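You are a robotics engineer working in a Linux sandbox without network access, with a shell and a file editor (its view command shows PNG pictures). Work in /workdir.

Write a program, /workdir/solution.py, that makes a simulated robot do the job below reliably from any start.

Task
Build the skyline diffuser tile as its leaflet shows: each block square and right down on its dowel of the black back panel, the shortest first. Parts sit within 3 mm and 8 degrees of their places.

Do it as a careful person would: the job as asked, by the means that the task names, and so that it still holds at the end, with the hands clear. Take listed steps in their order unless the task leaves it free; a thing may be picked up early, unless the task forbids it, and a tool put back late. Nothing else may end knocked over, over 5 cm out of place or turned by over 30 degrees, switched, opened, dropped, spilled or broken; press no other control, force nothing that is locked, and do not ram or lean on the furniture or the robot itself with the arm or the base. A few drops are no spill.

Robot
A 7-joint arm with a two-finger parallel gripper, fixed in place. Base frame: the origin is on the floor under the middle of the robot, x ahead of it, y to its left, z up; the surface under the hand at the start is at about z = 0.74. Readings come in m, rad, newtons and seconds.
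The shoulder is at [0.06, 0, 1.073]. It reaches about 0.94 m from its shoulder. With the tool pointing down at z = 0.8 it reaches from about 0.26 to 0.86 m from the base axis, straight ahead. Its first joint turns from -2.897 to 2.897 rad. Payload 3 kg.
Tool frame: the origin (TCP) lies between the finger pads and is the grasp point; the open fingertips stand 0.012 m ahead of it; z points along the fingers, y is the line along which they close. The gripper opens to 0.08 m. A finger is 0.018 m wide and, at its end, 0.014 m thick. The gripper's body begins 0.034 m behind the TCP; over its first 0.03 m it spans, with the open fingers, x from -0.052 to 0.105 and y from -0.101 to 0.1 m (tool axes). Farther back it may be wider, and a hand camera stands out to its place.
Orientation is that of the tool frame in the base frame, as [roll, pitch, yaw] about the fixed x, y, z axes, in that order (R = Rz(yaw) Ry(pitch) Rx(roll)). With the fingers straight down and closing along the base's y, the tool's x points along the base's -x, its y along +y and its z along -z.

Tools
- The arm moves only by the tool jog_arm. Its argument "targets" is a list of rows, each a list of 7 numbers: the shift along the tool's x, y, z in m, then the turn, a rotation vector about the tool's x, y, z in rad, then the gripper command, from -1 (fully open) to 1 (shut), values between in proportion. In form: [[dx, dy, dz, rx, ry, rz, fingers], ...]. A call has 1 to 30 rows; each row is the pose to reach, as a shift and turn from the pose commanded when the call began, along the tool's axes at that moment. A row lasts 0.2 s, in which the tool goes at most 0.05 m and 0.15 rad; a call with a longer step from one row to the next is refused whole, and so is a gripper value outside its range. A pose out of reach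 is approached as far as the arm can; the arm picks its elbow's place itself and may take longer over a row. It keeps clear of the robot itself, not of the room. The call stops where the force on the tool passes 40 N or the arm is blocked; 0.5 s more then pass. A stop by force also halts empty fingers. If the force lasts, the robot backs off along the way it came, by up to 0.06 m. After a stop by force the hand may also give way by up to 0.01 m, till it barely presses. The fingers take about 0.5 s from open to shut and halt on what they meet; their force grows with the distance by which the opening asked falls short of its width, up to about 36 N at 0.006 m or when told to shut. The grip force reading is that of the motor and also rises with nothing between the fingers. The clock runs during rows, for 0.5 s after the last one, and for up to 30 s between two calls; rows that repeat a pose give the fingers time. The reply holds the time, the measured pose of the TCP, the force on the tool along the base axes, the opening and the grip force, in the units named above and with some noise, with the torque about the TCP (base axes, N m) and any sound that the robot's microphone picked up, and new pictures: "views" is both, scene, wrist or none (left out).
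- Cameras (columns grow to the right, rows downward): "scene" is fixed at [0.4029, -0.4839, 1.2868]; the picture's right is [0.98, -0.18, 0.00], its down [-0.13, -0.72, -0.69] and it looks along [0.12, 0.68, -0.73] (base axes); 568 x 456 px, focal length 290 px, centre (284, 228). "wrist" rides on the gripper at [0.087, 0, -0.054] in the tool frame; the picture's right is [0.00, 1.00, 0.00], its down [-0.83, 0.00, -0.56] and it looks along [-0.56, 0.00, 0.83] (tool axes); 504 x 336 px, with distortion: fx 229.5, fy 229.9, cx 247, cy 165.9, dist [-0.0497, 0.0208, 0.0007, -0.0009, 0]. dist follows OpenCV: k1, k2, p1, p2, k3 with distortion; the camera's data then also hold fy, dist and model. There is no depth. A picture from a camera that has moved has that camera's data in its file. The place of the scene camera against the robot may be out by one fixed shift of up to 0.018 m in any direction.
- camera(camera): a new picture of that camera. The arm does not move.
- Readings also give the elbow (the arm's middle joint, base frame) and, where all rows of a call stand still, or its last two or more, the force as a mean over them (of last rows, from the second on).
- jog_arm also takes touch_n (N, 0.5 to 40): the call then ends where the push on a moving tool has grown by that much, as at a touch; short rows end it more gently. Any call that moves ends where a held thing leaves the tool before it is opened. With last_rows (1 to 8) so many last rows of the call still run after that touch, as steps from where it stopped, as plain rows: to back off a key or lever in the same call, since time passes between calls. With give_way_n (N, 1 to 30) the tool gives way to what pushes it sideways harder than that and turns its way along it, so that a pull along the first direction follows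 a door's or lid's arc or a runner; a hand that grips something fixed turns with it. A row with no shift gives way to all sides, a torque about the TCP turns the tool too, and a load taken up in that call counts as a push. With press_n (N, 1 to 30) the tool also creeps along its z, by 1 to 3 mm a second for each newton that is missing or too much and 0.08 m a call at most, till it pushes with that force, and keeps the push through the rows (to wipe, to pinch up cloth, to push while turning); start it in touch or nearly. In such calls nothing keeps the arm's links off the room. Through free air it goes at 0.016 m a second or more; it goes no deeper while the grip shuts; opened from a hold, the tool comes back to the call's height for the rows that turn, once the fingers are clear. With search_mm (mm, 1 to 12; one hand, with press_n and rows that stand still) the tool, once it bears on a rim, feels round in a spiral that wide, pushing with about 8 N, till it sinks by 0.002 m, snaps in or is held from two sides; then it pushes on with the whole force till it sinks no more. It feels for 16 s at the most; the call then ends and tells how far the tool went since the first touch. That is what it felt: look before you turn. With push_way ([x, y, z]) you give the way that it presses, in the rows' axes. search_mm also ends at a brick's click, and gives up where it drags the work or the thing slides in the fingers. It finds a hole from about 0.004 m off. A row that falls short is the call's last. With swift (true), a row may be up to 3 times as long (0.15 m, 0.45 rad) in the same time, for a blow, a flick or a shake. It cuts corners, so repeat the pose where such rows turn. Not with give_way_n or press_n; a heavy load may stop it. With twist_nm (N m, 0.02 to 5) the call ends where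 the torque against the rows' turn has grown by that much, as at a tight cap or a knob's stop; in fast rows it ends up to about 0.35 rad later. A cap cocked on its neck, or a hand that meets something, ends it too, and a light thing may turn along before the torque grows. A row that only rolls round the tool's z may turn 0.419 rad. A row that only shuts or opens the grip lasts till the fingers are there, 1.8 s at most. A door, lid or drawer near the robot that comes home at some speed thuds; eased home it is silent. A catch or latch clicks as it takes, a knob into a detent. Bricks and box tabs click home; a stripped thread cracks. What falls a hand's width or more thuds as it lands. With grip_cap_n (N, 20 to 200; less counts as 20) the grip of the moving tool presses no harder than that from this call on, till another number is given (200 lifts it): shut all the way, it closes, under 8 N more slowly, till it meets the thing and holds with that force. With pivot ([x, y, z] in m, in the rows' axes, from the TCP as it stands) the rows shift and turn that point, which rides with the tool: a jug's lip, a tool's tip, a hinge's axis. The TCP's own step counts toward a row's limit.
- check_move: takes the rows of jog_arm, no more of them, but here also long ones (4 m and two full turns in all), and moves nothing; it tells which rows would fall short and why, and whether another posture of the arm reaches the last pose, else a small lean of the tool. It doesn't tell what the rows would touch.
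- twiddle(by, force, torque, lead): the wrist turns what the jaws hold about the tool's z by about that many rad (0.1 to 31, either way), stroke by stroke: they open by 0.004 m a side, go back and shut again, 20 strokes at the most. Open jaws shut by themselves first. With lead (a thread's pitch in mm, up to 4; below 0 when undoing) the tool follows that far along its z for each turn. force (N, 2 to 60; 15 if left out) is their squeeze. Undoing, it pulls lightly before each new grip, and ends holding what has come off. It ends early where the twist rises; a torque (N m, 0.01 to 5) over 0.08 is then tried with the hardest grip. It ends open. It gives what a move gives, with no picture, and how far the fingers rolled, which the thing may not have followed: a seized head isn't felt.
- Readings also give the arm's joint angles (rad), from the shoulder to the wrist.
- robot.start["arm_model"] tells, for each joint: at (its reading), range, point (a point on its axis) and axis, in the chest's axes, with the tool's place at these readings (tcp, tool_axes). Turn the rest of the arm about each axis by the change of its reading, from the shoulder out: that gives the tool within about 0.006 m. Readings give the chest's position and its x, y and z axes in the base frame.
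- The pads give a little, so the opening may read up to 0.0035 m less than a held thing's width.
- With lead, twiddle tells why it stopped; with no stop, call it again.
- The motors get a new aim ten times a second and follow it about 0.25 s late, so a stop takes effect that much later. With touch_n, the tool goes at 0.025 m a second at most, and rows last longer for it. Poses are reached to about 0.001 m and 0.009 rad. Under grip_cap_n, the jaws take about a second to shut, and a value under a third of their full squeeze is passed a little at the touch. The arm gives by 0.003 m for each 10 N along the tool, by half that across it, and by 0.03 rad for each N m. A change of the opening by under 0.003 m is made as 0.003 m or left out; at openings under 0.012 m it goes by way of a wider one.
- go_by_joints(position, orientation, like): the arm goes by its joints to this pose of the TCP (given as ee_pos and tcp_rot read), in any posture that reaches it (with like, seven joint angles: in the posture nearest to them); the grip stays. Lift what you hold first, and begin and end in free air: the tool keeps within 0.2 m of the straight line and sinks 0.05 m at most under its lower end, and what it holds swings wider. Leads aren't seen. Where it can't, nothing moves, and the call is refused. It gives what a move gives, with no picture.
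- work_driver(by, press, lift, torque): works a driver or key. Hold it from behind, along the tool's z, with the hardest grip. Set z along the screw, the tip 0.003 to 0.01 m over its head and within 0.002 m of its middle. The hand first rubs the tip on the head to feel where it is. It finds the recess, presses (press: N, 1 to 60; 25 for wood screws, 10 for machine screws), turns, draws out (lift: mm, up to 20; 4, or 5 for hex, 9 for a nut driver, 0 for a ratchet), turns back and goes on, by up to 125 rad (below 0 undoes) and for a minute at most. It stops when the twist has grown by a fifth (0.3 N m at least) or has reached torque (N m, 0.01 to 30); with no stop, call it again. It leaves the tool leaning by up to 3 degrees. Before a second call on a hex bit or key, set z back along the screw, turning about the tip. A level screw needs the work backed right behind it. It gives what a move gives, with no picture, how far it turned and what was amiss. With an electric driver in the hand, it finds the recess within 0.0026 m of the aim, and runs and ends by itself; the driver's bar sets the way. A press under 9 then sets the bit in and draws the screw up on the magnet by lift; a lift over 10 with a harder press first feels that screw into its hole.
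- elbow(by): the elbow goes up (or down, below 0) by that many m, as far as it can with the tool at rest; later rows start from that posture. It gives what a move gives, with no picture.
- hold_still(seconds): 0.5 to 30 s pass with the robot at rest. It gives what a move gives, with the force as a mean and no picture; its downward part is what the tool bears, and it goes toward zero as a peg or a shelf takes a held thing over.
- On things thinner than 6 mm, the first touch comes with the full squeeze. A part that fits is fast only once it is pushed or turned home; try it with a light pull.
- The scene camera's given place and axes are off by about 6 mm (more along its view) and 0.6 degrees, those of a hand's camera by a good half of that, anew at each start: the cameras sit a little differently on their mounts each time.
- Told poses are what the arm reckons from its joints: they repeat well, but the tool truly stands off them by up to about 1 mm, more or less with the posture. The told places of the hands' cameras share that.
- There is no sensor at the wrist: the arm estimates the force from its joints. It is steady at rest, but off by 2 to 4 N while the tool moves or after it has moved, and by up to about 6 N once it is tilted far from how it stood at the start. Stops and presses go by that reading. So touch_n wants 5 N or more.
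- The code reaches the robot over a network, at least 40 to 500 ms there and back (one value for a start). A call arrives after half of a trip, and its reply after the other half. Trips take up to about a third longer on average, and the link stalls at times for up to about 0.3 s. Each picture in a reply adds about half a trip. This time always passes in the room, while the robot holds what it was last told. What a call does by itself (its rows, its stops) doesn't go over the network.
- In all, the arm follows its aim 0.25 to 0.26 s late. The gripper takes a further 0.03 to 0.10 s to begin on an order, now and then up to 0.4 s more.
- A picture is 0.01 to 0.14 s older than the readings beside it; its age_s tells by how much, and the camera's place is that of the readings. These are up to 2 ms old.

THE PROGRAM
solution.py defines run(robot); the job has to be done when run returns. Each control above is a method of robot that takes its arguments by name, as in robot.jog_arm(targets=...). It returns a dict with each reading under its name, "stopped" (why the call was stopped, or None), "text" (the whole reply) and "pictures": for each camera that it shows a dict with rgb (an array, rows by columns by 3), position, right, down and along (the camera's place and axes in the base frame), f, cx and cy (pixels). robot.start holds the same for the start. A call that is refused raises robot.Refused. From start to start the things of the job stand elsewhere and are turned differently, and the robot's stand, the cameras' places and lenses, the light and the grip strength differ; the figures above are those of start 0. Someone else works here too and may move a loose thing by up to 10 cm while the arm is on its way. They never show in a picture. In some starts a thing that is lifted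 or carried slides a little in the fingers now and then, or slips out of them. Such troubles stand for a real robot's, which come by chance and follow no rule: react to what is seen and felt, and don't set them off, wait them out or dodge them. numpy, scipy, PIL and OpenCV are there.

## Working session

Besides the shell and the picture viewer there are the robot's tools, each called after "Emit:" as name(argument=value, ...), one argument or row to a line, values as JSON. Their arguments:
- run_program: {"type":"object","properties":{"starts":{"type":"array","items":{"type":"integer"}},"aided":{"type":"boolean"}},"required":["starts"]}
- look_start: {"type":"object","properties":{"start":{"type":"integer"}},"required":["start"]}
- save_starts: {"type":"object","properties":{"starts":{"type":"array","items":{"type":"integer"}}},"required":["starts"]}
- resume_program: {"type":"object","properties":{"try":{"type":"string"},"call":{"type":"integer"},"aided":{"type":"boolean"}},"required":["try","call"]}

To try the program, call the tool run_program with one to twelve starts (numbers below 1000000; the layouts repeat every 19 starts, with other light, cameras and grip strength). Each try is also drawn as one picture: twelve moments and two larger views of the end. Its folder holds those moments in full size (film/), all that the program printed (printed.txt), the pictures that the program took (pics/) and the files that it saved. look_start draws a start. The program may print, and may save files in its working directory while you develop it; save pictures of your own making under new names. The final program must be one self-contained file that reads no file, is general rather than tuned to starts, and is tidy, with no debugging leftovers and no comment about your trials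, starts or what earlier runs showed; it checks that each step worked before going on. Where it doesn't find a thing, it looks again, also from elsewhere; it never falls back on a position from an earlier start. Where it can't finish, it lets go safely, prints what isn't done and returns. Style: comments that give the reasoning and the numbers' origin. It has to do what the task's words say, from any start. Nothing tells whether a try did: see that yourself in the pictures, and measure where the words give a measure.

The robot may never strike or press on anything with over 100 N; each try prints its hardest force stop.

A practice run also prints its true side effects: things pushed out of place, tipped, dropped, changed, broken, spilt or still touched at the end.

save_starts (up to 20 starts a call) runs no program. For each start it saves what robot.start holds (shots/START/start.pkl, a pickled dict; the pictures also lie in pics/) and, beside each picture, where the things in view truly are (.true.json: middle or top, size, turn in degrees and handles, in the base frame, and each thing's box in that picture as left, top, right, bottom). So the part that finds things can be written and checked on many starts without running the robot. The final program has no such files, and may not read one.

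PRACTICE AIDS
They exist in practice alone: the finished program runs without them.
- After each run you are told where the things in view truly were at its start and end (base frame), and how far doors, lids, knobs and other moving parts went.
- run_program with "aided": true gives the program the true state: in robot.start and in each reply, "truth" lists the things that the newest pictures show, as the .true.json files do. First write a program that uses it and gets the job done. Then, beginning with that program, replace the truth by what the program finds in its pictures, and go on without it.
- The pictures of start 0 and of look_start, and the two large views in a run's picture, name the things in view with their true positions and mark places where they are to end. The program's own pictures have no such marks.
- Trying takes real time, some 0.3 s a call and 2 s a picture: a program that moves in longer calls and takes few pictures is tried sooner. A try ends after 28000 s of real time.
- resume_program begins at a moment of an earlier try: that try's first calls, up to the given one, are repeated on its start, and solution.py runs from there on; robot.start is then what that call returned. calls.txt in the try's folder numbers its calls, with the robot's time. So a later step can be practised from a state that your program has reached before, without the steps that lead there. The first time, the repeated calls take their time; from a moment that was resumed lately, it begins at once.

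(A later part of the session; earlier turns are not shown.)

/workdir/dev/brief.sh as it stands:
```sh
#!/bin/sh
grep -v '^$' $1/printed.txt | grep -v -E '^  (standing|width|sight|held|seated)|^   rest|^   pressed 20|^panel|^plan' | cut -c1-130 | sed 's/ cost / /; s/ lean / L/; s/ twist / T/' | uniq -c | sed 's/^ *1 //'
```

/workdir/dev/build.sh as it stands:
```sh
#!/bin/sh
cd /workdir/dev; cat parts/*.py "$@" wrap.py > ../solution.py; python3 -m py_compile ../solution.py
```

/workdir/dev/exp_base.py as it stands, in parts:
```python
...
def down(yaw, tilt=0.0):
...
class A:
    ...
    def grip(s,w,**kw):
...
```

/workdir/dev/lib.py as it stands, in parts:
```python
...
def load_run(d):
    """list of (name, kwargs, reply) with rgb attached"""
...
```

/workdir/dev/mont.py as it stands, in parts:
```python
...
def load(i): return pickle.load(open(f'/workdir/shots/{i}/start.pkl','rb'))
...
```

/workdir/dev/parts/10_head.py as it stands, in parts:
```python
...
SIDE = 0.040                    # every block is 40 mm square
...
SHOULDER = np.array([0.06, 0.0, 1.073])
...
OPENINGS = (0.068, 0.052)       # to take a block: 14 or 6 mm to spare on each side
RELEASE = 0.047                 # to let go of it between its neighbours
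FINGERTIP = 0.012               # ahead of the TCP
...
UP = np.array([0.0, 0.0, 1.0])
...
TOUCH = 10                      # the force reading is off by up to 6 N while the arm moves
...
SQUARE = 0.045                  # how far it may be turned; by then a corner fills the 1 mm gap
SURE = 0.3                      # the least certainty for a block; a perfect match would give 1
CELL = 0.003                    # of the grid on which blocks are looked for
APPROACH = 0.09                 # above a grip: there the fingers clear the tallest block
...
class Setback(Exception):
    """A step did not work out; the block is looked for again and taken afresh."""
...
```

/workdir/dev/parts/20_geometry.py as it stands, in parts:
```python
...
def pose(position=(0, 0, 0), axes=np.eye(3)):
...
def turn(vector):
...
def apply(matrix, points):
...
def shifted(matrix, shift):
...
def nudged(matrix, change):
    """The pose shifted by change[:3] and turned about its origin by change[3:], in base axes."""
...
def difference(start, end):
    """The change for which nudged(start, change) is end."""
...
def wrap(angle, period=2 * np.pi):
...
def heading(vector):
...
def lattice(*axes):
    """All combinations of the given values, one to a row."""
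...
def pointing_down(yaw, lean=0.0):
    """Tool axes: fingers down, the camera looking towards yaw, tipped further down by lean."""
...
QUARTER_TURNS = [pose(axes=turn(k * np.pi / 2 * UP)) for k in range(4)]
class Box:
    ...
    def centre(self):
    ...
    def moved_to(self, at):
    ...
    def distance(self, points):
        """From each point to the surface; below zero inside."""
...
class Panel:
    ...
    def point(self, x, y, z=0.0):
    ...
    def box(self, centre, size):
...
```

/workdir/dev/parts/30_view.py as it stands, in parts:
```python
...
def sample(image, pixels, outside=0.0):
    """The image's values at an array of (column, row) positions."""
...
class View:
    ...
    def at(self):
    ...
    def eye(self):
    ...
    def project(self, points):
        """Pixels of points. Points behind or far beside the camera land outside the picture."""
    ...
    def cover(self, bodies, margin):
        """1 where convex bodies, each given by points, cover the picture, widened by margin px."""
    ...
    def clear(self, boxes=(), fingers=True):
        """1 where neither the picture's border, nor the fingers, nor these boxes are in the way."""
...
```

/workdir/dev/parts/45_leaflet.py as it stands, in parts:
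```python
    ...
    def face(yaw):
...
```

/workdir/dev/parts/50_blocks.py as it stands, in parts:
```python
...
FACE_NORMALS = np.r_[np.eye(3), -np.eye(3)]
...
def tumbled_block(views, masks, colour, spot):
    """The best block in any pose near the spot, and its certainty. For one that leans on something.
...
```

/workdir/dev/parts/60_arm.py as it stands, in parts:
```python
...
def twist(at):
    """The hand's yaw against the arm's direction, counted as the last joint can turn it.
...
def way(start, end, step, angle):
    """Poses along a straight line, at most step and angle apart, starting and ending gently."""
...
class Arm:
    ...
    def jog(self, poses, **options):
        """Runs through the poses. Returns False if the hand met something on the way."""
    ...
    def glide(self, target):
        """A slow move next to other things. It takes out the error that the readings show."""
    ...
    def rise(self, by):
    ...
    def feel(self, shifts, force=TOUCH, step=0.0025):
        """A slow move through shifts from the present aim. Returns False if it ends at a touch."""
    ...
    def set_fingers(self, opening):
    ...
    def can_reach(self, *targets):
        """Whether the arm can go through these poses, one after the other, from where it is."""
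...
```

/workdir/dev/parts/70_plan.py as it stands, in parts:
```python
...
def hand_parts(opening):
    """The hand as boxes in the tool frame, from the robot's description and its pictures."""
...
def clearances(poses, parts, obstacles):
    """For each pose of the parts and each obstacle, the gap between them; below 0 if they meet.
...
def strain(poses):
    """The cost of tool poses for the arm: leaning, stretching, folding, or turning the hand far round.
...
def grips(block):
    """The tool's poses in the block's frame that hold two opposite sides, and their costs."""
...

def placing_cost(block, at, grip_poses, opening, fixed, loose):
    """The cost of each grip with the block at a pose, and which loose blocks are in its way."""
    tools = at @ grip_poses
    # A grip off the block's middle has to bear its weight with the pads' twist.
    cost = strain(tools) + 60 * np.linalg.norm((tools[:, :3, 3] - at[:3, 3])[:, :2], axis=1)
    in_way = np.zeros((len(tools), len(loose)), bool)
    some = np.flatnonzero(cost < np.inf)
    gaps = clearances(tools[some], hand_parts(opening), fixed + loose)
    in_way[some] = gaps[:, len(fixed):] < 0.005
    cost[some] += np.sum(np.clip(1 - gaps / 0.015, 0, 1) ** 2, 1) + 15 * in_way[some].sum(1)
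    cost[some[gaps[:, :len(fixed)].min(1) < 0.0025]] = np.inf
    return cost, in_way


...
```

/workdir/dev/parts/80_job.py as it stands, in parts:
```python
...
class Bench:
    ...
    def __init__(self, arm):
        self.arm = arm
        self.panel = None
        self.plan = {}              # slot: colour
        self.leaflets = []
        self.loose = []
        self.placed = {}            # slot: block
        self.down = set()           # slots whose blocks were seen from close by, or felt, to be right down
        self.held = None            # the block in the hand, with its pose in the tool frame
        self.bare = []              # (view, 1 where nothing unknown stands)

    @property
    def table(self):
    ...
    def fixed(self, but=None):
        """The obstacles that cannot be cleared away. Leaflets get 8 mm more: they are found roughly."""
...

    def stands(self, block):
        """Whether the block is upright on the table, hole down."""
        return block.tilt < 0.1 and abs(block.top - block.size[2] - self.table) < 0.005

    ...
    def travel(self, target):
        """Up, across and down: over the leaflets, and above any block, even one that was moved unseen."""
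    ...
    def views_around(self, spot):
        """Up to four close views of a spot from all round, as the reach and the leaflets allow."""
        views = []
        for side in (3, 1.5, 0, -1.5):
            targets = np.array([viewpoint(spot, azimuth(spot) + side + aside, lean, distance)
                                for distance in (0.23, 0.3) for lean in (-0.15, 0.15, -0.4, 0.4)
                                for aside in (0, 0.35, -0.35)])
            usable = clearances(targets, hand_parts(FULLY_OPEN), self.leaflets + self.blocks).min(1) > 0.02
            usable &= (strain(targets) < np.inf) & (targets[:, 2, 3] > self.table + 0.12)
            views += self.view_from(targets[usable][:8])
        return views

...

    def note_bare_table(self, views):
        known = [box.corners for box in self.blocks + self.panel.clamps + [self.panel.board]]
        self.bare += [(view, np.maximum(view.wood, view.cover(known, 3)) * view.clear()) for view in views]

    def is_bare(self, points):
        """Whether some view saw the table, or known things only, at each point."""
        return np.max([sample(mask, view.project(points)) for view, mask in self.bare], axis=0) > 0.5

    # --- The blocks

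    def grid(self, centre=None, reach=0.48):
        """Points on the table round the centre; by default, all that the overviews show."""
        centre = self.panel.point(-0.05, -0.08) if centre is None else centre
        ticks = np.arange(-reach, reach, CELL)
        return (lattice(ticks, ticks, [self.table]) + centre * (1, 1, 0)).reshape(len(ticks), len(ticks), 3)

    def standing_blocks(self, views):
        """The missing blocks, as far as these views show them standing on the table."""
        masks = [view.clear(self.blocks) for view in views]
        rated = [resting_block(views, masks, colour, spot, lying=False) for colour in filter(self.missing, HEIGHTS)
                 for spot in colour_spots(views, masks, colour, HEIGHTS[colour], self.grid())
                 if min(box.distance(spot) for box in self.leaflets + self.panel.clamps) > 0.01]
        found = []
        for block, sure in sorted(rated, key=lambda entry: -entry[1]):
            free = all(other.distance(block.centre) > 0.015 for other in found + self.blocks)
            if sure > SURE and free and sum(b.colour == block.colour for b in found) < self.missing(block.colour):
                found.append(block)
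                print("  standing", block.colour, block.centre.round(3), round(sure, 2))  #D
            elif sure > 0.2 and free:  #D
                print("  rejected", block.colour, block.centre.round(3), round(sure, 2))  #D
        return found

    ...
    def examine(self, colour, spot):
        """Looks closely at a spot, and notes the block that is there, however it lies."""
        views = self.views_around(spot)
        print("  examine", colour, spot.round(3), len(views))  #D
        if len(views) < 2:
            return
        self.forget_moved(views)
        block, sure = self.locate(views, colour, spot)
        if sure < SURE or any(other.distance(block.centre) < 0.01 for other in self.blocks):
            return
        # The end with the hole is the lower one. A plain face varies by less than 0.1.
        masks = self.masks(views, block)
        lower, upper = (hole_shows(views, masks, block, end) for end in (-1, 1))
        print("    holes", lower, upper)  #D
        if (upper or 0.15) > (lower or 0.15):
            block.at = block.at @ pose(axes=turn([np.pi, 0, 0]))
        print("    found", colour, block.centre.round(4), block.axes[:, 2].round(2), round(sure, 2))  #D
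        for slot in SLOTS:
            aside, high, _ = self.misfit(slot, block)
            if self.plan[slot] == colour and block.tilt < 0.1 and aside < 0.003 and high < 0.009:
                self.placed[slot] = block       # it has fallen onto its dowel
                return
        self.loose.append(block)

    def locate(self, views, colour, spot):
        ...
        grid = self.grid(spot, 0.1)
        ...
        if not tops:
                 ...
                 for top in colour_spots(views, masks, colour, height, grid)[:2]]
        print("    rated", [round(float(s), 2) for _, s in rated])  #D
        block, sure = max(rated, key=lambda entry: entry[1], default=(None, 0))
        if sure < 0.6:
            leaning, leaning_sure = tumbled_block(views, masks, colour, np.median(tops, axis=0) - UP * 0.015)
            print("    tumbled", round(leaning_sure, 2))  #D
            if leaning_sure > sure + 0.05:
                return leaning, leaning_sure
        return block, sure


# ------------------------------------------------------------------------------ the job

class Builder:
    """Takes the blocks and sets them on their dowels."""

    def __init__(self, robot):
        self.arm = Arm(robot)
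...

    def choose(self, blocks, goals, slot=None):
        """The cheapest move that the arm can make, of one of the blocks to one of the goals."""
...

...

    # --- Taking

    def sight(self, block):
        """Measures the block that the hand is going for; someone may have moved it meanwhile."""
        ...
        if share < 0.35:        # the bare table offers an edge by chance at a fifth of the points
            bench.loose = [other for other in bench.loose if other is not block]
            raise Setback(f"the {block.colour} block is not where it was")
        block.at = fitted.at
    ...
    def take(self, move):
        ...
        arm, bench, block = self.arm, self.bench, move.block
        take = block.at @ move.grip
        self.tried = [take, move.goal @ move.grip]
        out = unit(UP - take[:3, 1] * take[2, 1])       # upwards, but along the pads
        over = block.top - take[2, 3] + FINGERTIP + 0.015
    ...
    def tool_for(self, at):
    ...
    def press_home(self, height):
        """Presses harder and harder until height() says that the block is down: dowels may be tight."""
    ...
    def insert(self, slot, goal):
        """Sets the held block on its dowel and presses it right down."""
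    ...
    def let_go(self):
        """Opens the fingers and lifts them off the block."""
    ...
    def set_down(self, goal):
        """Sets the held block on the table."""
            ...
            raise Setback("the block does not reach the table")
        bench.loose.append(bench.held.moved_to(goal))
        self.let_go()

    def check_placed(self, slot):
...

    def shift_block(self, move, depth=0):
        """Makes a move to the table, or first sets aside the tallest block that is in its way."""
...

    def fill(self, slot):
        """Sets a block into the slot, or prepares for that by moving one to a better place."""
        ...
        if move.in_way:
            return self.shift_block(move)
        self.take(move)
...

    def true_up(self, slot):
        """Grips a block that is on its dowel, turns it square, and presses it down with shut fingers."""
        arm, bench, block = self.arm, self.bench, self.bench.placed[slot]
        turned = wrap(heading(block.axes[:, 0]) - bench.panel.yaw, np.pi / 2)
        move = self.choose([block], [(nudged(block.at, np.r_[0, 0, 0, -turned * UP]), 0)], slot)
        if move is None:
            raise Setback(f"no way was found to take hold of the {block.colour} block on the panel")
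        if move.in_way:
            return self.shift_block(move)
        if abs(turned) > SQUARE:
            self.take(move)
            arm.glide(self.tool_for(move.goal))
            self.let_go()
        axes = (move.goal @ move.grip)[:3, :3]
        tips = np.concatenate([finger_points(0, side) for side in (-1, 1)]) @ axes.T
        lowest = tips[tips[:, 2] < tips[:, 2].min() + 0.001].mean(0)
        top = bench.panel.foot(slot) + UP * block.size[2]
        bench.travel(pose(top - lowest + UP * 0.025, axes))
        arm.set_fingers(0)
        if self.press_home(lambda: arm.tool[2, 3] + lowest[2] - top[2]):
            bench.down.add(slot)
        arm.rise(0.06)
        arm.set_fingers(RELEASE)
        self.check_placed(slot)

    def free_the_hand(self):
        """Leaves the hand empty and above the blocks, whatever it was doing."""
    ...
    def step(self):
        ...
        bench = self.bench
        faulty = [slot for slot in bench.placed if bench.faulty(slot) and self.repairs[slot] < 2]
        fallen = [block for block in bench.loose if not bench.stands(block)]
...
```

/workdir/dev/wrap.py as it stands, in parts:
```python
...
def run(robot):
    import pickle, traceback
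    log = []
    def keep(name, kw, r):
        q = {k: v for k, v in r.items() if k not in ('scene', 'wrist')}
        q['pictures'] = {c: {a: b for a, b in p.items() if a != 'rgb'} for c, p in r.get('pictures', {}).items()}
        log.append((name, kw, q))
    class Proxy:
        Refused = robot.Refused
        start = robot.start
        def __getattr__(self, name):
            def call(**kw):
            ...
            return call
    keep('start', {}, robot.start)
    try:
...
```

```bash
cd /workdir; grep -E 'held|slid|DROP|slipped' runs/012_start20/printed.txt | cut -c1-90; ls runs/012_start19/pics | sed -n '38,60p' | grep png | tr '\n' ' '; ls runs/012_start19/pics/*.png | wc -l; cat dev/m.py dev/lib.py
```

```text
  held [ 1.7 -0.2  1.3  1.   4.4  0.5] share 0.75
  slid? [  0.9   0.    2.4  -0.3 -55.3   0.3] share 0.87
Looking again: the block slipped out of the fingers.
  held [-0.1  0.4  0.7  0.7 12.6 -0. ] share 1.00
DROP at row 5 of 14
Looking again: the block slipped out of the fingers.
  held [ 0.2  0.6  0.1 -2.9 17.2  0.4] share 0.96
Looking again: the block slipped out of the fingers.
DROP at row 7 of 20
Looking again: the block slipped out of the fingers.
  held [-2.2  0.4  1.9  2.2 -3.8 -1.1] share 0.96
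DROP at row 2 of 20
Looking again: the block slipped out of the fingers.
  held [ -1.5   0.1   0.7   1.4 -10.6  -0.9] share 1.00
DROP at row 12 of 20
Looking again: the block slipped out of the fingers.
  held [ 1.4  1.  -0.1  0.3 -7.3  1.8] share 0.96
DROP at row 6 of 20
Looking again: the block slipped out of the fingers.
DROP at row 10 of 19
Looking again: the block slipped out of the fingers.
  held [-2.1  1.3  1.  -1.8 -4.2  2.6] share 1.00
  held [ -0.2  -0.1  -0.7  -0.5 -15.9  -0.5] share 1.00
Looking again: the block slipped out of the fingers.
  held [ 0.5 -0.2  0.8  0.6 14.5 -0.6] share 1.00
  held [ 1.2 -0.3 -1.8  2.1  8.8 -1.4] share 0.97
  held [-0.4 -0.  -1.1 -1.1  7.8  0.2] share 1.00
  held [ 2.1  0.7 -0.6 -1.4  9.5  1.3] share 1.00
  held [-1.  -0.2 -0.9  1.9 18.6 -1.1] share 1.00
  held [-0.3 -0.1 -2.3 -2.   3.6 -0.2] share 0.90
  held [  0.6  -0.5  -1.    2.5 -10.6  -1.1] share 0.98
084_wrist.png 090_wrist.png 094_wrist.png 097_wrist.png 102_wrist.png 114_wrist.png 119_wrist.png 122_wrist.png 126_wrist.png 130_wrist.png 142_wrist.png 148_wrist.png 96
import cv2,sys,numpy as np
# usage: m.py out cols scale files...
out,cols,sc=sys.argv[1],int(sys.argv[2]),float(sys.argv[3])
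ims=[]
for f in sys.argv[4:]:
    im=cv2.resize(cv2.imread(f),None,fx=sc,fy=sc,interpolation=cv2.INTER_CUBIC if sc>1 else cv2.INTER_AREA)
    cv2.putText(im,f.split('/')[-1][:-4],(5,18),0,0.55,(0,255,255),2); ims.append(im)
H=max(i.shape[0] for i in ims);W=max(i.shape[1] for i in ims)
ims=[cv2.copyMakeBorder(i,0,H-i.shape[0],0,W-i.shape[1],0) for i in ims]
while len(ims)%cols: ims.append(np.zeros_like(ims[0]))
cv2.imwrite(out,np.vstack([np.hstack(ims[k:k+cols]) for k in range(0,len(ims),cols)]))
import glob,pickle,os,sys,json
for f in sorted(glob.glob('/workdir/dev/parts/*.py')):
    exec(compile(open(f).read(),f,'exec'))
def shot(i): return pickle.load(open(f'/workdir/shots/{i}/start.pkl','rb'))
def load_run(d):
    """list of (name, kwargs, reply) with rgb attached"""
    L=pickle.load(open(d+'/log.pkl','rb'))
    files={c:sorted(glob.glob(d+f'/pics/*_{c}.png')) for c in('wrist','scene')}; n={'wrist':0,'scene':0}
    for name,kw,r in L:
        for c,p in r.get('pictures',{}).items():
            p['file']=files[c][n[c]]; p['rgb']=cv2.imread(files[c][n[c]])[...,::-1]; n[c]+=1
    return L
```

View /workdir/runs/012_start19/film.png

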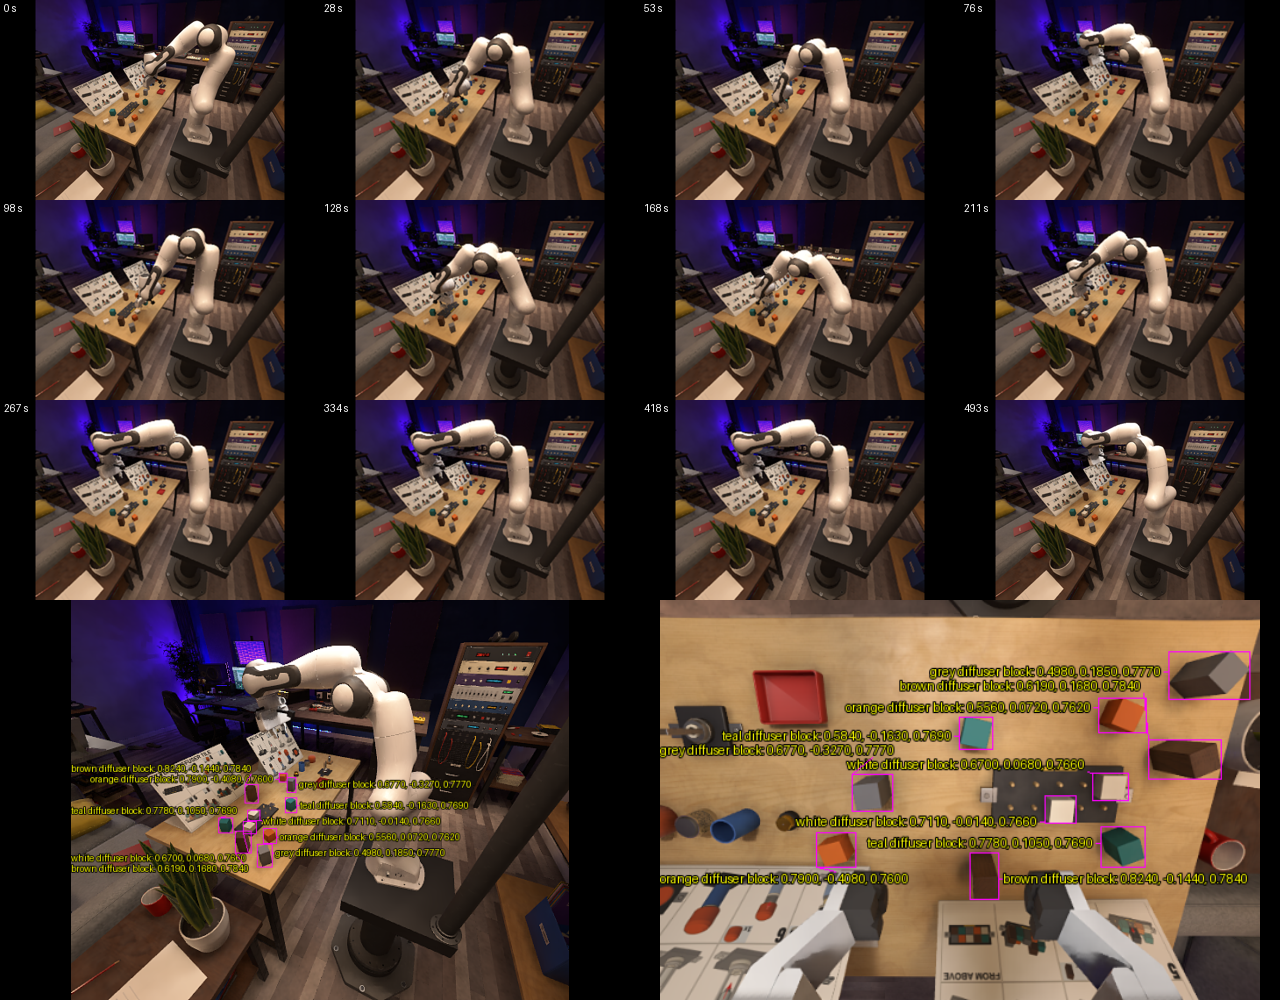

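```bash
cd /workdir; python3 dev/m.py /tmp/a.png 3 1 $(ls runs/012_start19/pics/*.png | sed -n '47,52p') $(ls runs/011_start21/pics/*wrist.png | sed -n '4p') $(ls runs/011_start26/pics/*wrist.png | sed -n '4p') $(ls runs/012_start22/pics/*wrist.png | sed -n '4p'); ls runs/012_start19/pics/*.png | sed -n '30,46p' | xargs -n1 basename | tr '\n' ' '
```

```text
148_wrist.png 151_wrist.png 155_wrist.png 164_wrist.png 167_wrist.png 170_wrist.png 174_wrist.png 178_wrist.png 184_wrist.png 187_wrist.png 190_wrist.png 197_wrist.png 200_wrist.png 204_wrist.png 207_wrist.png 212_wrist.png 215_wrist.png 
```

View /tmp/a.png

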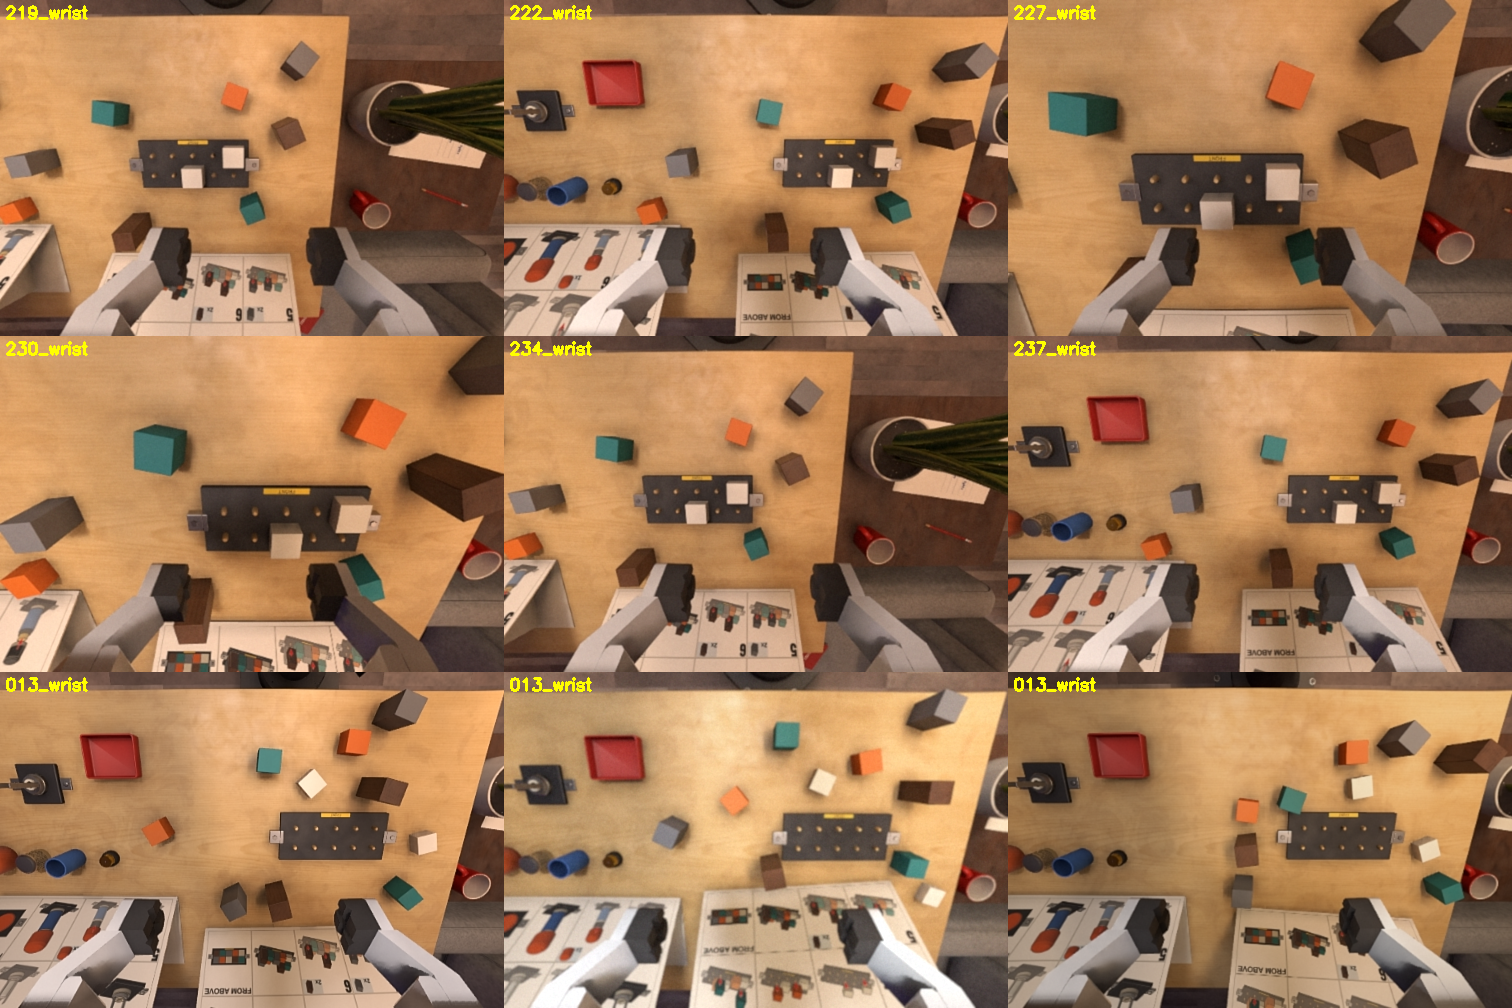

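```bash
cd /workdir; grep -n camera runs/012_start20/calls.txt | head -0; python3 - <<'EOF'
import sys; sys.path.insert(0,'dev')
exec(open('dev/lib.py').read())
L=load_run('runs/012_start20')
fs=[]
for i,(n,kw,r) in enumerate(L):
    if n=='camera':
        p=r['pictures']['wrist']
        if p['position'][1]<-0.33 and p['position'][2]<1.0: fs.append((p['file'],np.round(p['position'],2),np.round(p['along'],2)))
sel=[f for f in fs if f[2][1]<-0.45][:4]+[f for f in fs if f[1][1]<-0.55][:2]
for f in sel: print(f)
os.system('python3 dev/m.py /tmp/a.png 3 1 '+' '.join(f[0] for f in sel))
EOF
```

```text
('runs/012_start20/pics/541_wrist.png', array([ 0.36, -0.34,  0.92]), array([ 0.46, -0.5 , -0.73]))
('runs/012_start20/pics/545_wrist.png', array([ 0.6 , -0.34,  0.92]), array([-0.48, -0.49, -0.73]))
('runs/012_start20/pics/550_wrist.png', array([ 0.44, -0.35,  0.86]), array([ 0.32, -0.84, -0.43]))
('runs/012_start20/pics/553_wrist.png', array([ 0.44, -0.36,  0.81]), array([ 0.32, -0.84, -0.44]))
('runs/012_start20/pics/270_wrist.png', array([ 0.45, -0.62,  0.92]), array([-0.3 ,  0.61, -0.73]))
('runs/012_start20/pics/366_wrist.png', array([ 0.45, -0.62,  0.92]), array([-0.3 ,  0.61, -0.73]))
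```

View /tmp/a.png

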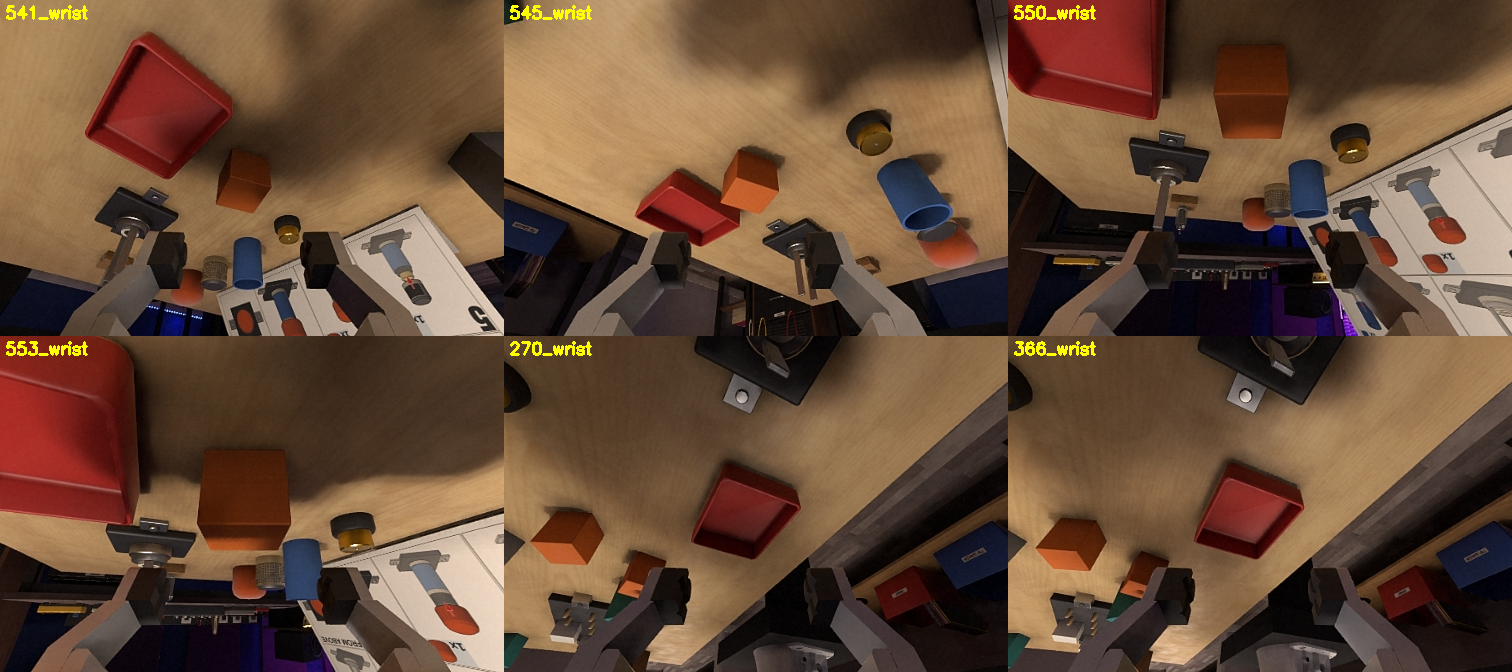

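```bash
cd /workdir/dev; python3 - <<'EOF'
p='parts/70_plan.py'; s=open(p).read()
i=s.index('def placing_cost(')
s=s[:i]+'''def presses(block):
    """As grips, but for the tips of the shut fingers resting on the middle of the uppermost face."""
    top = apply(block.at, FACE_NORMALS[np.argmax(FACE_NORMALS @ block.axes[2])] * block.size / 2)
    poses = []
    for yaw, lean in lattice(np.arange(12) * np.pi / 6, np.arange(-2, 4) * 0.3):
        axes = pointing_down(yaw, lean)
        poses.append(pose(top - axes @ (-0.009 * np.sign(lean), 0, FINGERTIP), axes))       # their lowest edge
    return np.linalg.inv(block.at) @ np.array(poses), np.zeros(len(poses))


@dataclass
class Move:
    """A way to take hold of a block and to bring it to a goal."""
    cost: float
    block: Box
    grip: np.ndarray        # the tool's pose in the block's frame
    opening: float          # of the fingers on the way down to the block
    goal: np.ndarray        # the block's pose at the end
    in_way: list            # loose blocks that have to be cleared away first

    @property
    def ends(self):
        """The tool's poses at the start and at the goal."""
        return [self.block.at @ self.grip, self.goal @ self.grip]


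class Planner:
    """Rates the ways to move one block among the other things. A cost of 1 is a lean of 30 degrees."""

    def __init__(self, bench, block, slot):
        self.bench, self.block = bench, block
        self.fixed = bench.fixed(but=slot)
        self.loose = [other for other in bench.loose if other is not block]

    def rate(self, at, holds, opening):
        """The cost of each hold with the block at a pose, and which loose blocks are in its way."""
        tools = at @ holds
        # A grip off the block's middle has to bear its weight with the pads' twist.
        cost = strain(tools) + 60 * np.linalg.norm((tools[:, :3, 3] - at[:3, 3])[:, :2], axis=1)
        in_way = np.zeros((len(tools), len(self.loose)), bool)
        some = np.flatnonzero(cost < np.inf)
        gaps = clearances(tools[some], hand_parts(opening), self.fixed + self.loose)
        in_way[some] = gaps[:, len(self.fixed):] < 0.005
        cost[some] += np.sum(np.clip(1 - gaps / 0.015, 0, 1) ** 2, 1) + 15 * in_way[some].sum(1)
        cost[some[gaps[:, :len(self.fixed)].min(1) < 0.0025]] = np.inf
        # Where the table has not been seen bare, anything may stand; a low hand had better keep off.
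        underside = lattice(np.linspace(-0.055, 0.055, 6), np.linspace(-0.11, 0.11, 12), [-0.034])
        underside = np.r_[underside, lattice((0.08, 0.11), (-0.02, 0.02), [-0.034])]
        points = underside @ np.swapaxes(tools[some, :3, :3], 1, 2) + tools[some, None, :3, 3]
        at_risk = (points[..., 2] < self.bench.table + 0.1) & ~self.bench.is_bare(points)
        cost[some] += np.minimum(0.5 * at_risk.sum(1), 3)
        return cost, in_way

    def moves(self, goals, pressing):
        """Moves to the goals, given as (pose, cost), with the block gripped or just pressed on."""
        block = self.block
        holds, cost = presses(block) if pressing else grips(block)
        *openings, release = (0, 0, 0) if pressing else (*OPENINGS, RELEASE)
        # A wide opening forgives more, a narrow one fits between things.
        wide, narrow = (self.rate(block.at, holds, opening) for opening in openings)
        use_wide = wide[0] < narrow[0] + 0.5
        cost = cost + np.where(use_wide, wide[0], narrow[0] + 0.5)
        in_way = np.where(use_wide[:, None], wide[1], narrow[1])
        some = np.flatnonzero(cost < np.inf)
        for goal, goal_cost in goals:
            there, in_way_there = self.rate(goal, holds[some], release)
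            total = cost[some] + there + goal_cost
            for k in np.argsort(total)[:25]:
                if total[k] < np.inf:
                    yield Move(total[k], block, holds[some[k]], openings[not use_wide[some[k]]], goal,
                               list(itertools.compress(self.loose, in_way[some[k]] | in_way_there[k])))


'''
open(p,'w').write(s)

p='parts/80_job.py'; s=open(p).read()
def rep(a,b):
    global s
    assert s.count(a)==1,(s.count(a),a)
    s=s.replace(a,b)
def cut(a,b,new):
    global s
    i=s.index(a); j=s.index(b,i); s=s[:i]+new+s[j:]
rep('''        self.bare = []              # (view, 1 where nothing unknown stands)
''','''        self.bare = 0               # over the grid, 1 where nothing unknown stands
''')
cut('    def note_bare_table(','    # --- The blocks','''    def note_bare_table(self, views):
        known = [box.corners for box in self.blocks + self.panel.clamps + [self.panel.board]]
        for view in views:
            mask = np.maximum(view.wood, view.cover(known, 3)) * view.clear()
            self.bare = np.maximum(self.bare, sample(mask, view.project(self.whole_grid)))

    def is_bare(self, points):
        """Whether some view saw the table, or known things only, under each point."""
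        return sample(self.bare, (points - self.whole_grid[0, 0])[..., 1::-1] / CELL) > 0.5

''')
cut('    def grid(','    def standing_blocks','''    def grid(self, centre, reach):
        """Points on the table round the centre."""
        ticks = np.arange(-reach, reach, CELL)
        return (lattice(ticks, ticks, [self.table]) + centre * (1, 1, 0)).reshape(len(ticks), len(ticks), 3)

    @cached_property
    def whole_grid(self):
        """As much of the table as the overviews show."""
        return self.grid(self.panel.point(-0.05, -0.08), 0.5)

''')
s=s.replace('self.grid())','self.whole_grid)')
rep('''        if sure < SURE or any(other.distance(block.centre) < 0.01 for other in self.blocks):
            return
        # The end with the hole is the lower one. A plain face varies by less than 0.1.
''','''        if sure < SURE:
            return
        # The end with the hole is the lower one. A plain face varies by less than 0.1, the hole by over 0.4.
''')
rep("if (upper or 0.15) > (lower or 0.15):","if (upper or 0.2) > (lower or 0.2):")
cut('        print("    rated"','# ------------------------------------------------------------------------------ the job','''        print("    rated", [round(float(s), 2) for _, s in rated])  #D

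        def best_new_one():
            return max((entry for entry in rated if self.is_new(entry[0])), key=lambda entry: entry[1], default=(None, 0))

        if best_new_one()[1] < 0.6:
            block, sure = tumbled_block(views, masks, colour, np.median(tops, axis=0) - UP * 0.015)
            print("    tumbled", round(sure, 2))  #D
            rated.append((block, sure - 0.05))      # free to take any pose, it always fits a little better
        return best_new_one()

    def is_new(self, block):
        return all(other.distance(block.centre) > 0.01 for other in self.blocks)


''')
rep("(targets[:, 2, 3] > self.table + 0.12)","(targets[:, 2, 3] > self.table + 0.13)")
cut('    def choose(','    # --- Taking','''    def choose(self, blocks, goals, slot=None, pressing=False):
        """The cheapest move that the arm can make, of one of the blocks to one of the goals."""
        moves = [move for block in blocks for move in Planner(self.bench, block, slot).moves(goals, pressing)]
        moves = sorted(moves, key=lambda move: move.cost)[:1500]
        for move in moves:
            for tool, other in itertools.product(move.ends, self.failed):
                move.cost += 2 * np.all(abs(difference(tool, other)) < [0.02] * 3 + [0.25] * 3)
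        moves.sort(key=lambda move: move.cost)
        for _ in range(40):
            if not moves:
                break
            move = moves.pop(0)
            take, put = move.ends
            above_take, above_put = shifted(take, UP * APPROACH), shifted(put, UP * APPROACH)
            if self.arm.can_reach(above_take, take, above_take, above_put, put):
                print("press" if pressing else "move", move.block.colour, "cost %.1f lean %.0f %.0f twist %.0f %.0f" % (move.cost, np.degrees(np.arccos(min(1, -take[2, 2]))), np.degrees(np.arccos(min(1, -put[2, 2]))), np.degrees(twist(take)), np.degrees(twist(put))), move.grip[:3, 3].round(3), move.opening, [b.colour for b in move.in_way], _)  #D
                return move
            end = int(self.arm.can_reach(above_take, take))     # which end is at fault
            moves = [other for other in moves if abs(other.ends[end] - move.ends[end]).max() > 0.005]
        return None

    def place_costs(self, block, places, avoid=()):
        """Of places on the table for the block: they should be bare, roomy and well within reach."""
        bench = self.bench
        room = np.min([box.distance(places) for box in bench.fixed()[1:] + bench.loose if box is not block]
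                      + [np.linalg.norm((places - point)[:, :2], axis=1) - 0.04 for point in avoid], axis=0)
        bare = bench.is_bare(places[:, None] + lattice(*[np.linspace(-0.1, 0.1, 11)] * 2, [0])).mean(1)
        reach = np.linalg.norm((places - SHOULDER)[:, :2], axis=1)
        # The hand spans 0.1 m each way; the arm is nimblest from 0.4 to 0.65 m out.
        return 30 * np.maximum(0.13 - room, 0) + 20 * (1 - bare) + 20 * np.maximum(abs(reach - 0.525) - 0.125, 0), room

    def free_places(self, block, avoid=()):
        """A few free places on the table, with their costs; not far from the block, but off the points to avoid."""
        places = self.bench.whole_grid[::10, ::10].reshape(-1, 3)
        places = places[self.bench.is_bare(places[:, None] + lattice(*[np.linspace(-0.06, 0.06, 9)] * 2, [0])).all(1)]
        cost, room = self.place_costs(block, places, avoid)
        cost += 3 * np.linalg.norm(places - block.centre, axis=1)
        chosen = []
        for k in np.argsort(cost):
            if room[k] > 0.06 and all(np.linalg.norm(places[k] - other) > 0.08 for other, _ in chosen):
                chosen.append((places[k], cost[k]))
        return chosen[:4]

    def table_goals(self, block, lying=False, avoid=()):
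        """Poses, with costs, in which the block can be let go to stand, or lie, on a free part of the table.

        A quarter turn is about all that the hand can give it so close to the table. So a fallen block may
        also be set on an edge, two fifths of the way to its tipping point, and do the rest by itself.
        """
        tipping = np.arctan2(SIDE, block.size[2])
        rest, spare = (np.pi / 2, np.pi / 2 - tipping) if lying else (0, tipping)
        rests = [(pose(axes=turn([0, rest + short, 0])) @ quarter, 1.5 * (short > 0))
                 for short in ([0] if self.bench.stands(block) else [0, 0.4 * spare]) for quarter in QUARTER_TURNS]
        return [(pose(place + UP * block.moved_to(at).top, turn(yaw * UP)) @ at, cost + extra)
                for place, cost in self.free_places(block, avoid)
                for yaw in np.arange(8) * np.pi / 4 for at, extra in rests]

''')
rep('''        take = block.at @ move.grip
        self.tried = [take, move.goal @ move.grip]
''','''        take, _ = self.tried = move.ends
''')
rep('''        bench.loose.append(bench.held.moved_to(goal))
        self.let_go()
''','''        block = bench.held.moved_to(goal)
        self.let_go()
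        if bench.stands(block):
            bench.loose.append(block)
        else:
            self.find_again(block)

    def find_again(self, block):
        missing = self.bench.missing(block.colour)
        self.bench.examine(block.colour, block.centre)
        if self.bench.missing(block.colour) >= missing:
            raise Setback(f"the {block.colour} block is not seen where it was left")
''')
cut('    def shift_block(','    def fill(','''    def make_room(self, move, depth=0):
        """Sets aside the tallest block that is in the way of a move."""
        block = max(move.in_way, key=lambda other: other.top)
        aside = self.choose([block], self.table_goals(block, avoid=[move.block.centre, move.goal[:3, 3]]))
        if aside is None or depth > 2:
            raise Setback(f"a {block.colour} block is in the way and cannot be moved")
        if aside.in_way:
            return self.make_room(aside, depth + 1)
        self.take(aside)
        self.set_down(aside.goal)

    def reach_over(self, move):
        """Brings the shut fingers over the block that they are to press on."""
        self.tried = move.ends
        self.bench.travel(shifted(move.ends[0], UP * APPROACH))
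        self.sight(move.block)
        self.arm.set_fingers(0)
        self.arm.glide(shifted(move.ends[0], UP * 0.02))

    def drag(self, block):
        """Draws a block that no grip can take towards the open, with the fingertips on its top."""
        arm, bench = self.arm, self.bench
        pulls = 0.07 * turn(np.outer(np.arange(12) * np.pi / 6, UP))[:, 0]
        costs, _ = self.place_costs(block, (block.centre + pulls) * (1, 1, 0) + UP * bench.table)
        others = [box for box in bench.fixed()[1:] + bench.loose if box is not block]
        goals = []
        for pull, cost in zip(pulls, costs):
            passed = np.array([shifted(np.eye(4), share * pull) for share in (0.3, 0.6, 1)])
            goals.append((shifted(block.at, pull), cost + 3 * np.sum(clearances(passed, [block], others).min(1) < -0.002)))
        move = self.choose([block], goals, pressing=True)
        if move is None:
            raise Setback(f"no way was found to get at the {block.colour} block")
        if move.in_way:
            return self.make_room(move)
        self.reach_over(move)
        arm.feel(-UP * 0.04)
        arm.jog(way(arm.aim, shifted(arm.aim, move.goal[:3, 3] - block.centre), 0.008, 0.1),
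                press_n=TOUCH, push_way=(-arm.aim[2, :3]).tolist())
        arm.aim = arm.tool
        arm.rise(0.06)
        arm.set_fingers(OPENINGS[0])
        bench.forget(block)
        self.find_again(block.moved_to(move.goal))

    def stand_up(self, block):
        """Stands a block on the table. One upside down, or hemmed in, is first laid in the open."""
        move = (self.choose([block], self.table_goals(block))
                or self.choose([block], self.table_goals(block, lying=True)))
        if move is None:
            return self.drag(block)
        if move.in_way:
            return self.make_room(move)
        self.take(move)
        self.set_down(move.goal)

''')
s=s.replace('return self.shift_block(move)','return self.make_room(move)')
cut('    def true_up(','    def free_the_hand','''    def true_up(self, slot):
        """Turns a block square on its dowel; or, if it is square, presses it down with the fingertips."""
        arm, bench, block = self.arm, self.bench, self.bench.placed[slot]
        turned = wrap(heading(block.axes[:, 0]) - bench.panel.yaw, np.pi / 2)
        square = abs(turned) < SQUARE
        move = self.choose([block], [(nudged(block.at, np.r_[0, 0, 0, -turned * UP]), 0)], slot, pressing=square)
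        if move is None:
            raise Setback(f"no way was found to get at the {block.colour} block on the panel")
        if move.in_way:
            return self.make_room(move)
        if square:
            self.reach_over(move)
            seated = (bench.panel.seated(slot, block.colour).at @ move.grip)[2, 3]
            if self.press_home(lambda: arm.tool[2, 3] - seated):
                bench.down.add(slot)
            arm.rise(0.06)
            arm.set_fingers(RELEASE)
        else:
            self.take(move)
            arm.glide(self.tool_for(move.goal))
            self.let_go()
        self.check_placed(slot)

''')
rep('''            bench.loose = [other for other in bench.loose if other is not block]
            raise Setback(f"the {block.colour} block is not where''','''            bench.forget(block)
            raise Setback(f"the {block.colour} block is not where''')
rep('''        bench.loose = [other for other in bench.loose if other is not block]
        # The pads''','''        bench.forget(block)
        # The pads''')
rep('''    def stands(self, block):''','''    def forget(self, block):
        self.loose = [other for other in self.loose if other is not block]

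    def stands(self, block):''')
rep("self.repairs[slot] < 2","self.repairs[slot] < 3")
open(p,'w').write(s)
EOF
./build.sh; grep -n 'DROP\|slipped' /dev/null; grep -n -i -B1 -A1 'leaves\|left the' ../runs/012_start19/calls.txt | head; python3 - <<'EOF'
import pickle
for s in (19,22):
    L=pickle.load(open(f'/workdir/runs/012_start{s}/log.pkl','rb'))
    for i,(n,kw,r) in enumerate(L):
        if n=='jog_arm' and kw['targets'][0][6]==1 and r['width']<0.02: print(s,i,r['stopped'],r['width'])
EOF
```

```text
19 41 None 0.0
19 129 None 0.0
22 66 None 0.0
```

Emit:
resume_program(
  try="runs/012_start19",
  call=130,
  aided=true,
)

```text
start 19: the program ran to its end; ended at 205 s after 0 calls; force stops 0; side effects: none; picture: runs/013_start19/film.png
truly, at the start (base frame, m): white diffuser block middle [0.758, 0.208, 0.754], turned 62.0 degrees; white diffuser block middle [0.557, -0.037, 0.754], turned -110.0 degrees; orange diffuser block middle [0.746, -0.25, 0.762], turned -167.0 degrees; orange diffuser block middle [0.556, 0.072, 0.762], turned -110.0 degrees; teal diffuser block middle [0.778, 0.105, 0.769], turned 23.0 degrees; teal diffuser block middle [0.584, -0.163, 0.769], turned -101.0 degrees; grey diffuser block middle [0.677, -0.327, 0.777], turned -84.0 degrees; grey diffuser block middle [0.498, 0.185, 0.777], turned 53.0 degrees; brown diffuser block middle [0.824, -0.144, 0.784], turned 94.0 degrees; brown diffuser block middle [0.619, 0.168, 0.784], turned -155.0 degrees; red scrap tray middle [0.53, -0.455, 0.752], turned -90.0 degrees
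truly, at the end (base frame, m): white diffuser block middle [0.711, -0.014, 0.766], turned 0.0 degrees; white diffuser block middle [0.67, 0.068, 0.766], turned 180.0 degrees; orange diffuser block middle [0.79, -0.408, 0.76], turned -164.0 degrees; orange diffuser block middle [0.556, 0.072, 0.762], turned -110.0 degrees; teal diffuser block middle [0.778, 0.105, 0.769], turned 23.0 degrees; teal diffuser block middle [0.584, -0.163, 0.769], turned -101.0 degrees; grey diffuser block middle [0.677, -0.327, 0.777], turned -84.0 degrees; grey diffuser block middle [0.498, 0.185, 0.777], turned 53.0 degrees; brown diffuser block middle [0.619, 0.168, 0.784], turned -155.0 degrees; diffuser leaflet middle [1.004, -0.015, 0.873], turned -90.0 degrees
```

Emit:
resume_program(
  try="runs/012_start22",
  call=67,
  aided=true,
)

```text
start 22: the program ran to its end; ended at 116 s after 0 calls; force stops 0; side effects: none; picture: runs/014_start22/film.png
truly, at the start (base frame, m): white diffuser block middle [0.566, 0.321, 0.754], turned 24.0 degrees; white diffuser block middle [0.438, 0.16, 0.754], turned 101.0 degrees; orange diffuser block middle [0.483, -0.061, 0.762], turned 172.0 degrees; orange diffuser block middle [0.375, 0.137, 0.762], turned -85.0 degrees; teal diffuser block middle [0.65, 0.366, 0.769], turned -65.0 degrees; teal diffuser block middle [0.461, 0.022, 0.769], turned -108.0 degrees; grey diffuser block middle [0.65, -0.072, 0.777], turned -95.0 degrees; grey diffuser block middle [0.354, 0.218, 0.777], turned -36.0 degrees; brown diffuser block middle [0.556, -0.061, 0.784], turned 97.0 degrees; brown diffuser block middle [0.382, 0.338, 0.784], turned 148.0 degrees
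truly, at the end (base frame, m):
```

```bash
cd /workdir; for d in $(ls -d runs/* | tail -2); do echo == $d; dev/brief.sh $d | head -70; done
```

```text
== runs/013_start19
Traceback (most recent call last):
  File "solution.py", line 1798, in run
    _run(Proxy())
    ~~~~^^^^^^^^^
  File "solution.py", line 1771, in run
    builder.build()
    ~~~~~~~~~~~~~^^
  File "solution.py", line 1737, in build
    bench.survey()
    ~~~~~~~~~~~~^^
  File "solution.py", line 1176, in survey
    wide = [self.find_panel()] + self.views_from(OVERVIEW + READING_PLACES[:1])
            ~~~~~~~~~~~~~~~^^
  File "solution.py", line 1155, in find_panel
    for spot in spot_panel(View(arm.robot.start, camera), (0.4, 0), 0.7, 0.005)[:2]]
                           ~~~~^^^^^^^^^^^^^^^^^^^^^^^^^
  File "solution.py", line 259, in __init__
    picture = reply["pictures"][camera]
              ~~~~~~~~~~~~~~~~~^^^^^^^^
KeyError: 'scene'
== runs/014_start22
Traceback (most recent call last):
  File "solution.py", line 1798, in run
    _run(Proxy())
    ~~~~^^^^^^^^^
  File "solution.py", line 1771, in run
    builder.build()
    ~~~~~~~~~~~~~^^
  File "solution.py", line 1737, in build
    bench.survey()
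    ~~~~~~~~~~~~^^
  File "solution.py", line 1176, in survey
    wide = [self.find_panel()] + self.views_from(OVERVIEW + READING_PLACES[:1])
            ~~~~~~~~~~~~~~~^^
  File "solution.py", line 1155, in find_panel
    for spot in spot_panel(View(arm.robot.start, camera), (0.4, 0), 0.7, 0.005)[:2]]
                           ~~~~^^^^^^^^^^^^^^^^^^^^^^^^^
  File "solution.py", line 259, in __init__
    picture = reply["pictures"][camera]
              ~~~~~~~~~~~~~~~~~^^^^^^^^
KeyError: 'scene'
```

```bash
cd /workdir/dev; python3 - <<'EOF'
s=open('wrap.py').read()
s=s.replace("    log = []\n","""    log = []
    start = dict(robot.start)
    if 'scene' not in start.get('pictures', {}):
        start.update(robot.jog_arm(targets=[[0, 0, -0.02, 0, 0, 0, -1]] * 3, views='both'))
""").replace("start = robot.start\n        def","def").replace("    keep('start', {}, robot.start)","    Proxy.start = start\n    keep('start', {}, start)")
open('wrap.py','w').write(s)
EOF
./build.sh
```

```text
(no output)
```

Emit:
resume_program(
  try="runs/012_start19",
  call=130,
  aided=true,
)

```text
start 19: the program ran to its end; ended at 1086 s after 552 calls; force stops 0; side effects: none; picture: runs/015_start19/film.png
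truly, at the start (base frame, m): white diffuser block middle [0.758, 0.208, 0.754], turned 62.0 degrees; white diffuser block middle [0.557, -0.037, 0.754], turned -110.0 degrees; orange diffuser block middle [0.746, -0.25, 0.762], turned -167.0 degrees; orange diffuser block middle [0.556, 0.072, 0.762], turned -110.0 degrees; teal diffuser block middle [0.778, 0.105, 0.769], turned 23.0 degrees; teal diffuser block middle [0.584, -0.163, 0.769], turned -101.0 degrees; grey diffuser block middle [0.677, -0.327, 0.777], turned -84.0 degrees; grey diffuser block middle [0.498, 0.185, 0.777], turned 53.0 degrees; brown diffuser block middle [0.824, -0.144, 0.784], turned 94.0 degrees; brown diffuser block middle [0.619, 0.168, 0.784], turned -155.0 degrees; red scrap tray middle [0.53, -0.455, 0.752], turned -90.0 degrees
truly, at the end (base frame, m): white diffuser block middle [0.711, -0.014, 0.766], turned 90.0 degrees; white diffuser block middle [0.669, 0.068, 0.766], turned 180.0 degrees; orange diffuser block middle [0.71, -0.055, 0.774], turned -90.0 degrees; orange diffuser block middle [0.67, 0.027, 0.774], turned -90.0 degrees; teal diffuser block middle [0.669, -0.056, 0.781], turned 0.0 degrees; teal diffuser block middle [0.71, 0.067, 0.781], turned -90.0 degrees; grey diffuser block middle [0.67, -0.014, 0.789], turned -179.0 degrees; grey diffuser block middle [0.71, -0.098, 0.789], turned 90.0 degrees; brown diffuser block middle [0.71, 0.026, 0.796], turned 90.0 degrees; brown diffuser block middle [0.67, -0.097, 0.796], turned -180.0 degrees; diffuser leaflet middle [1.004, -0.015, 0.873], turned -90.0 degrees; red scrap tray middle [0.53, -0.455, 0.752], turned -90.0 degrees
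```

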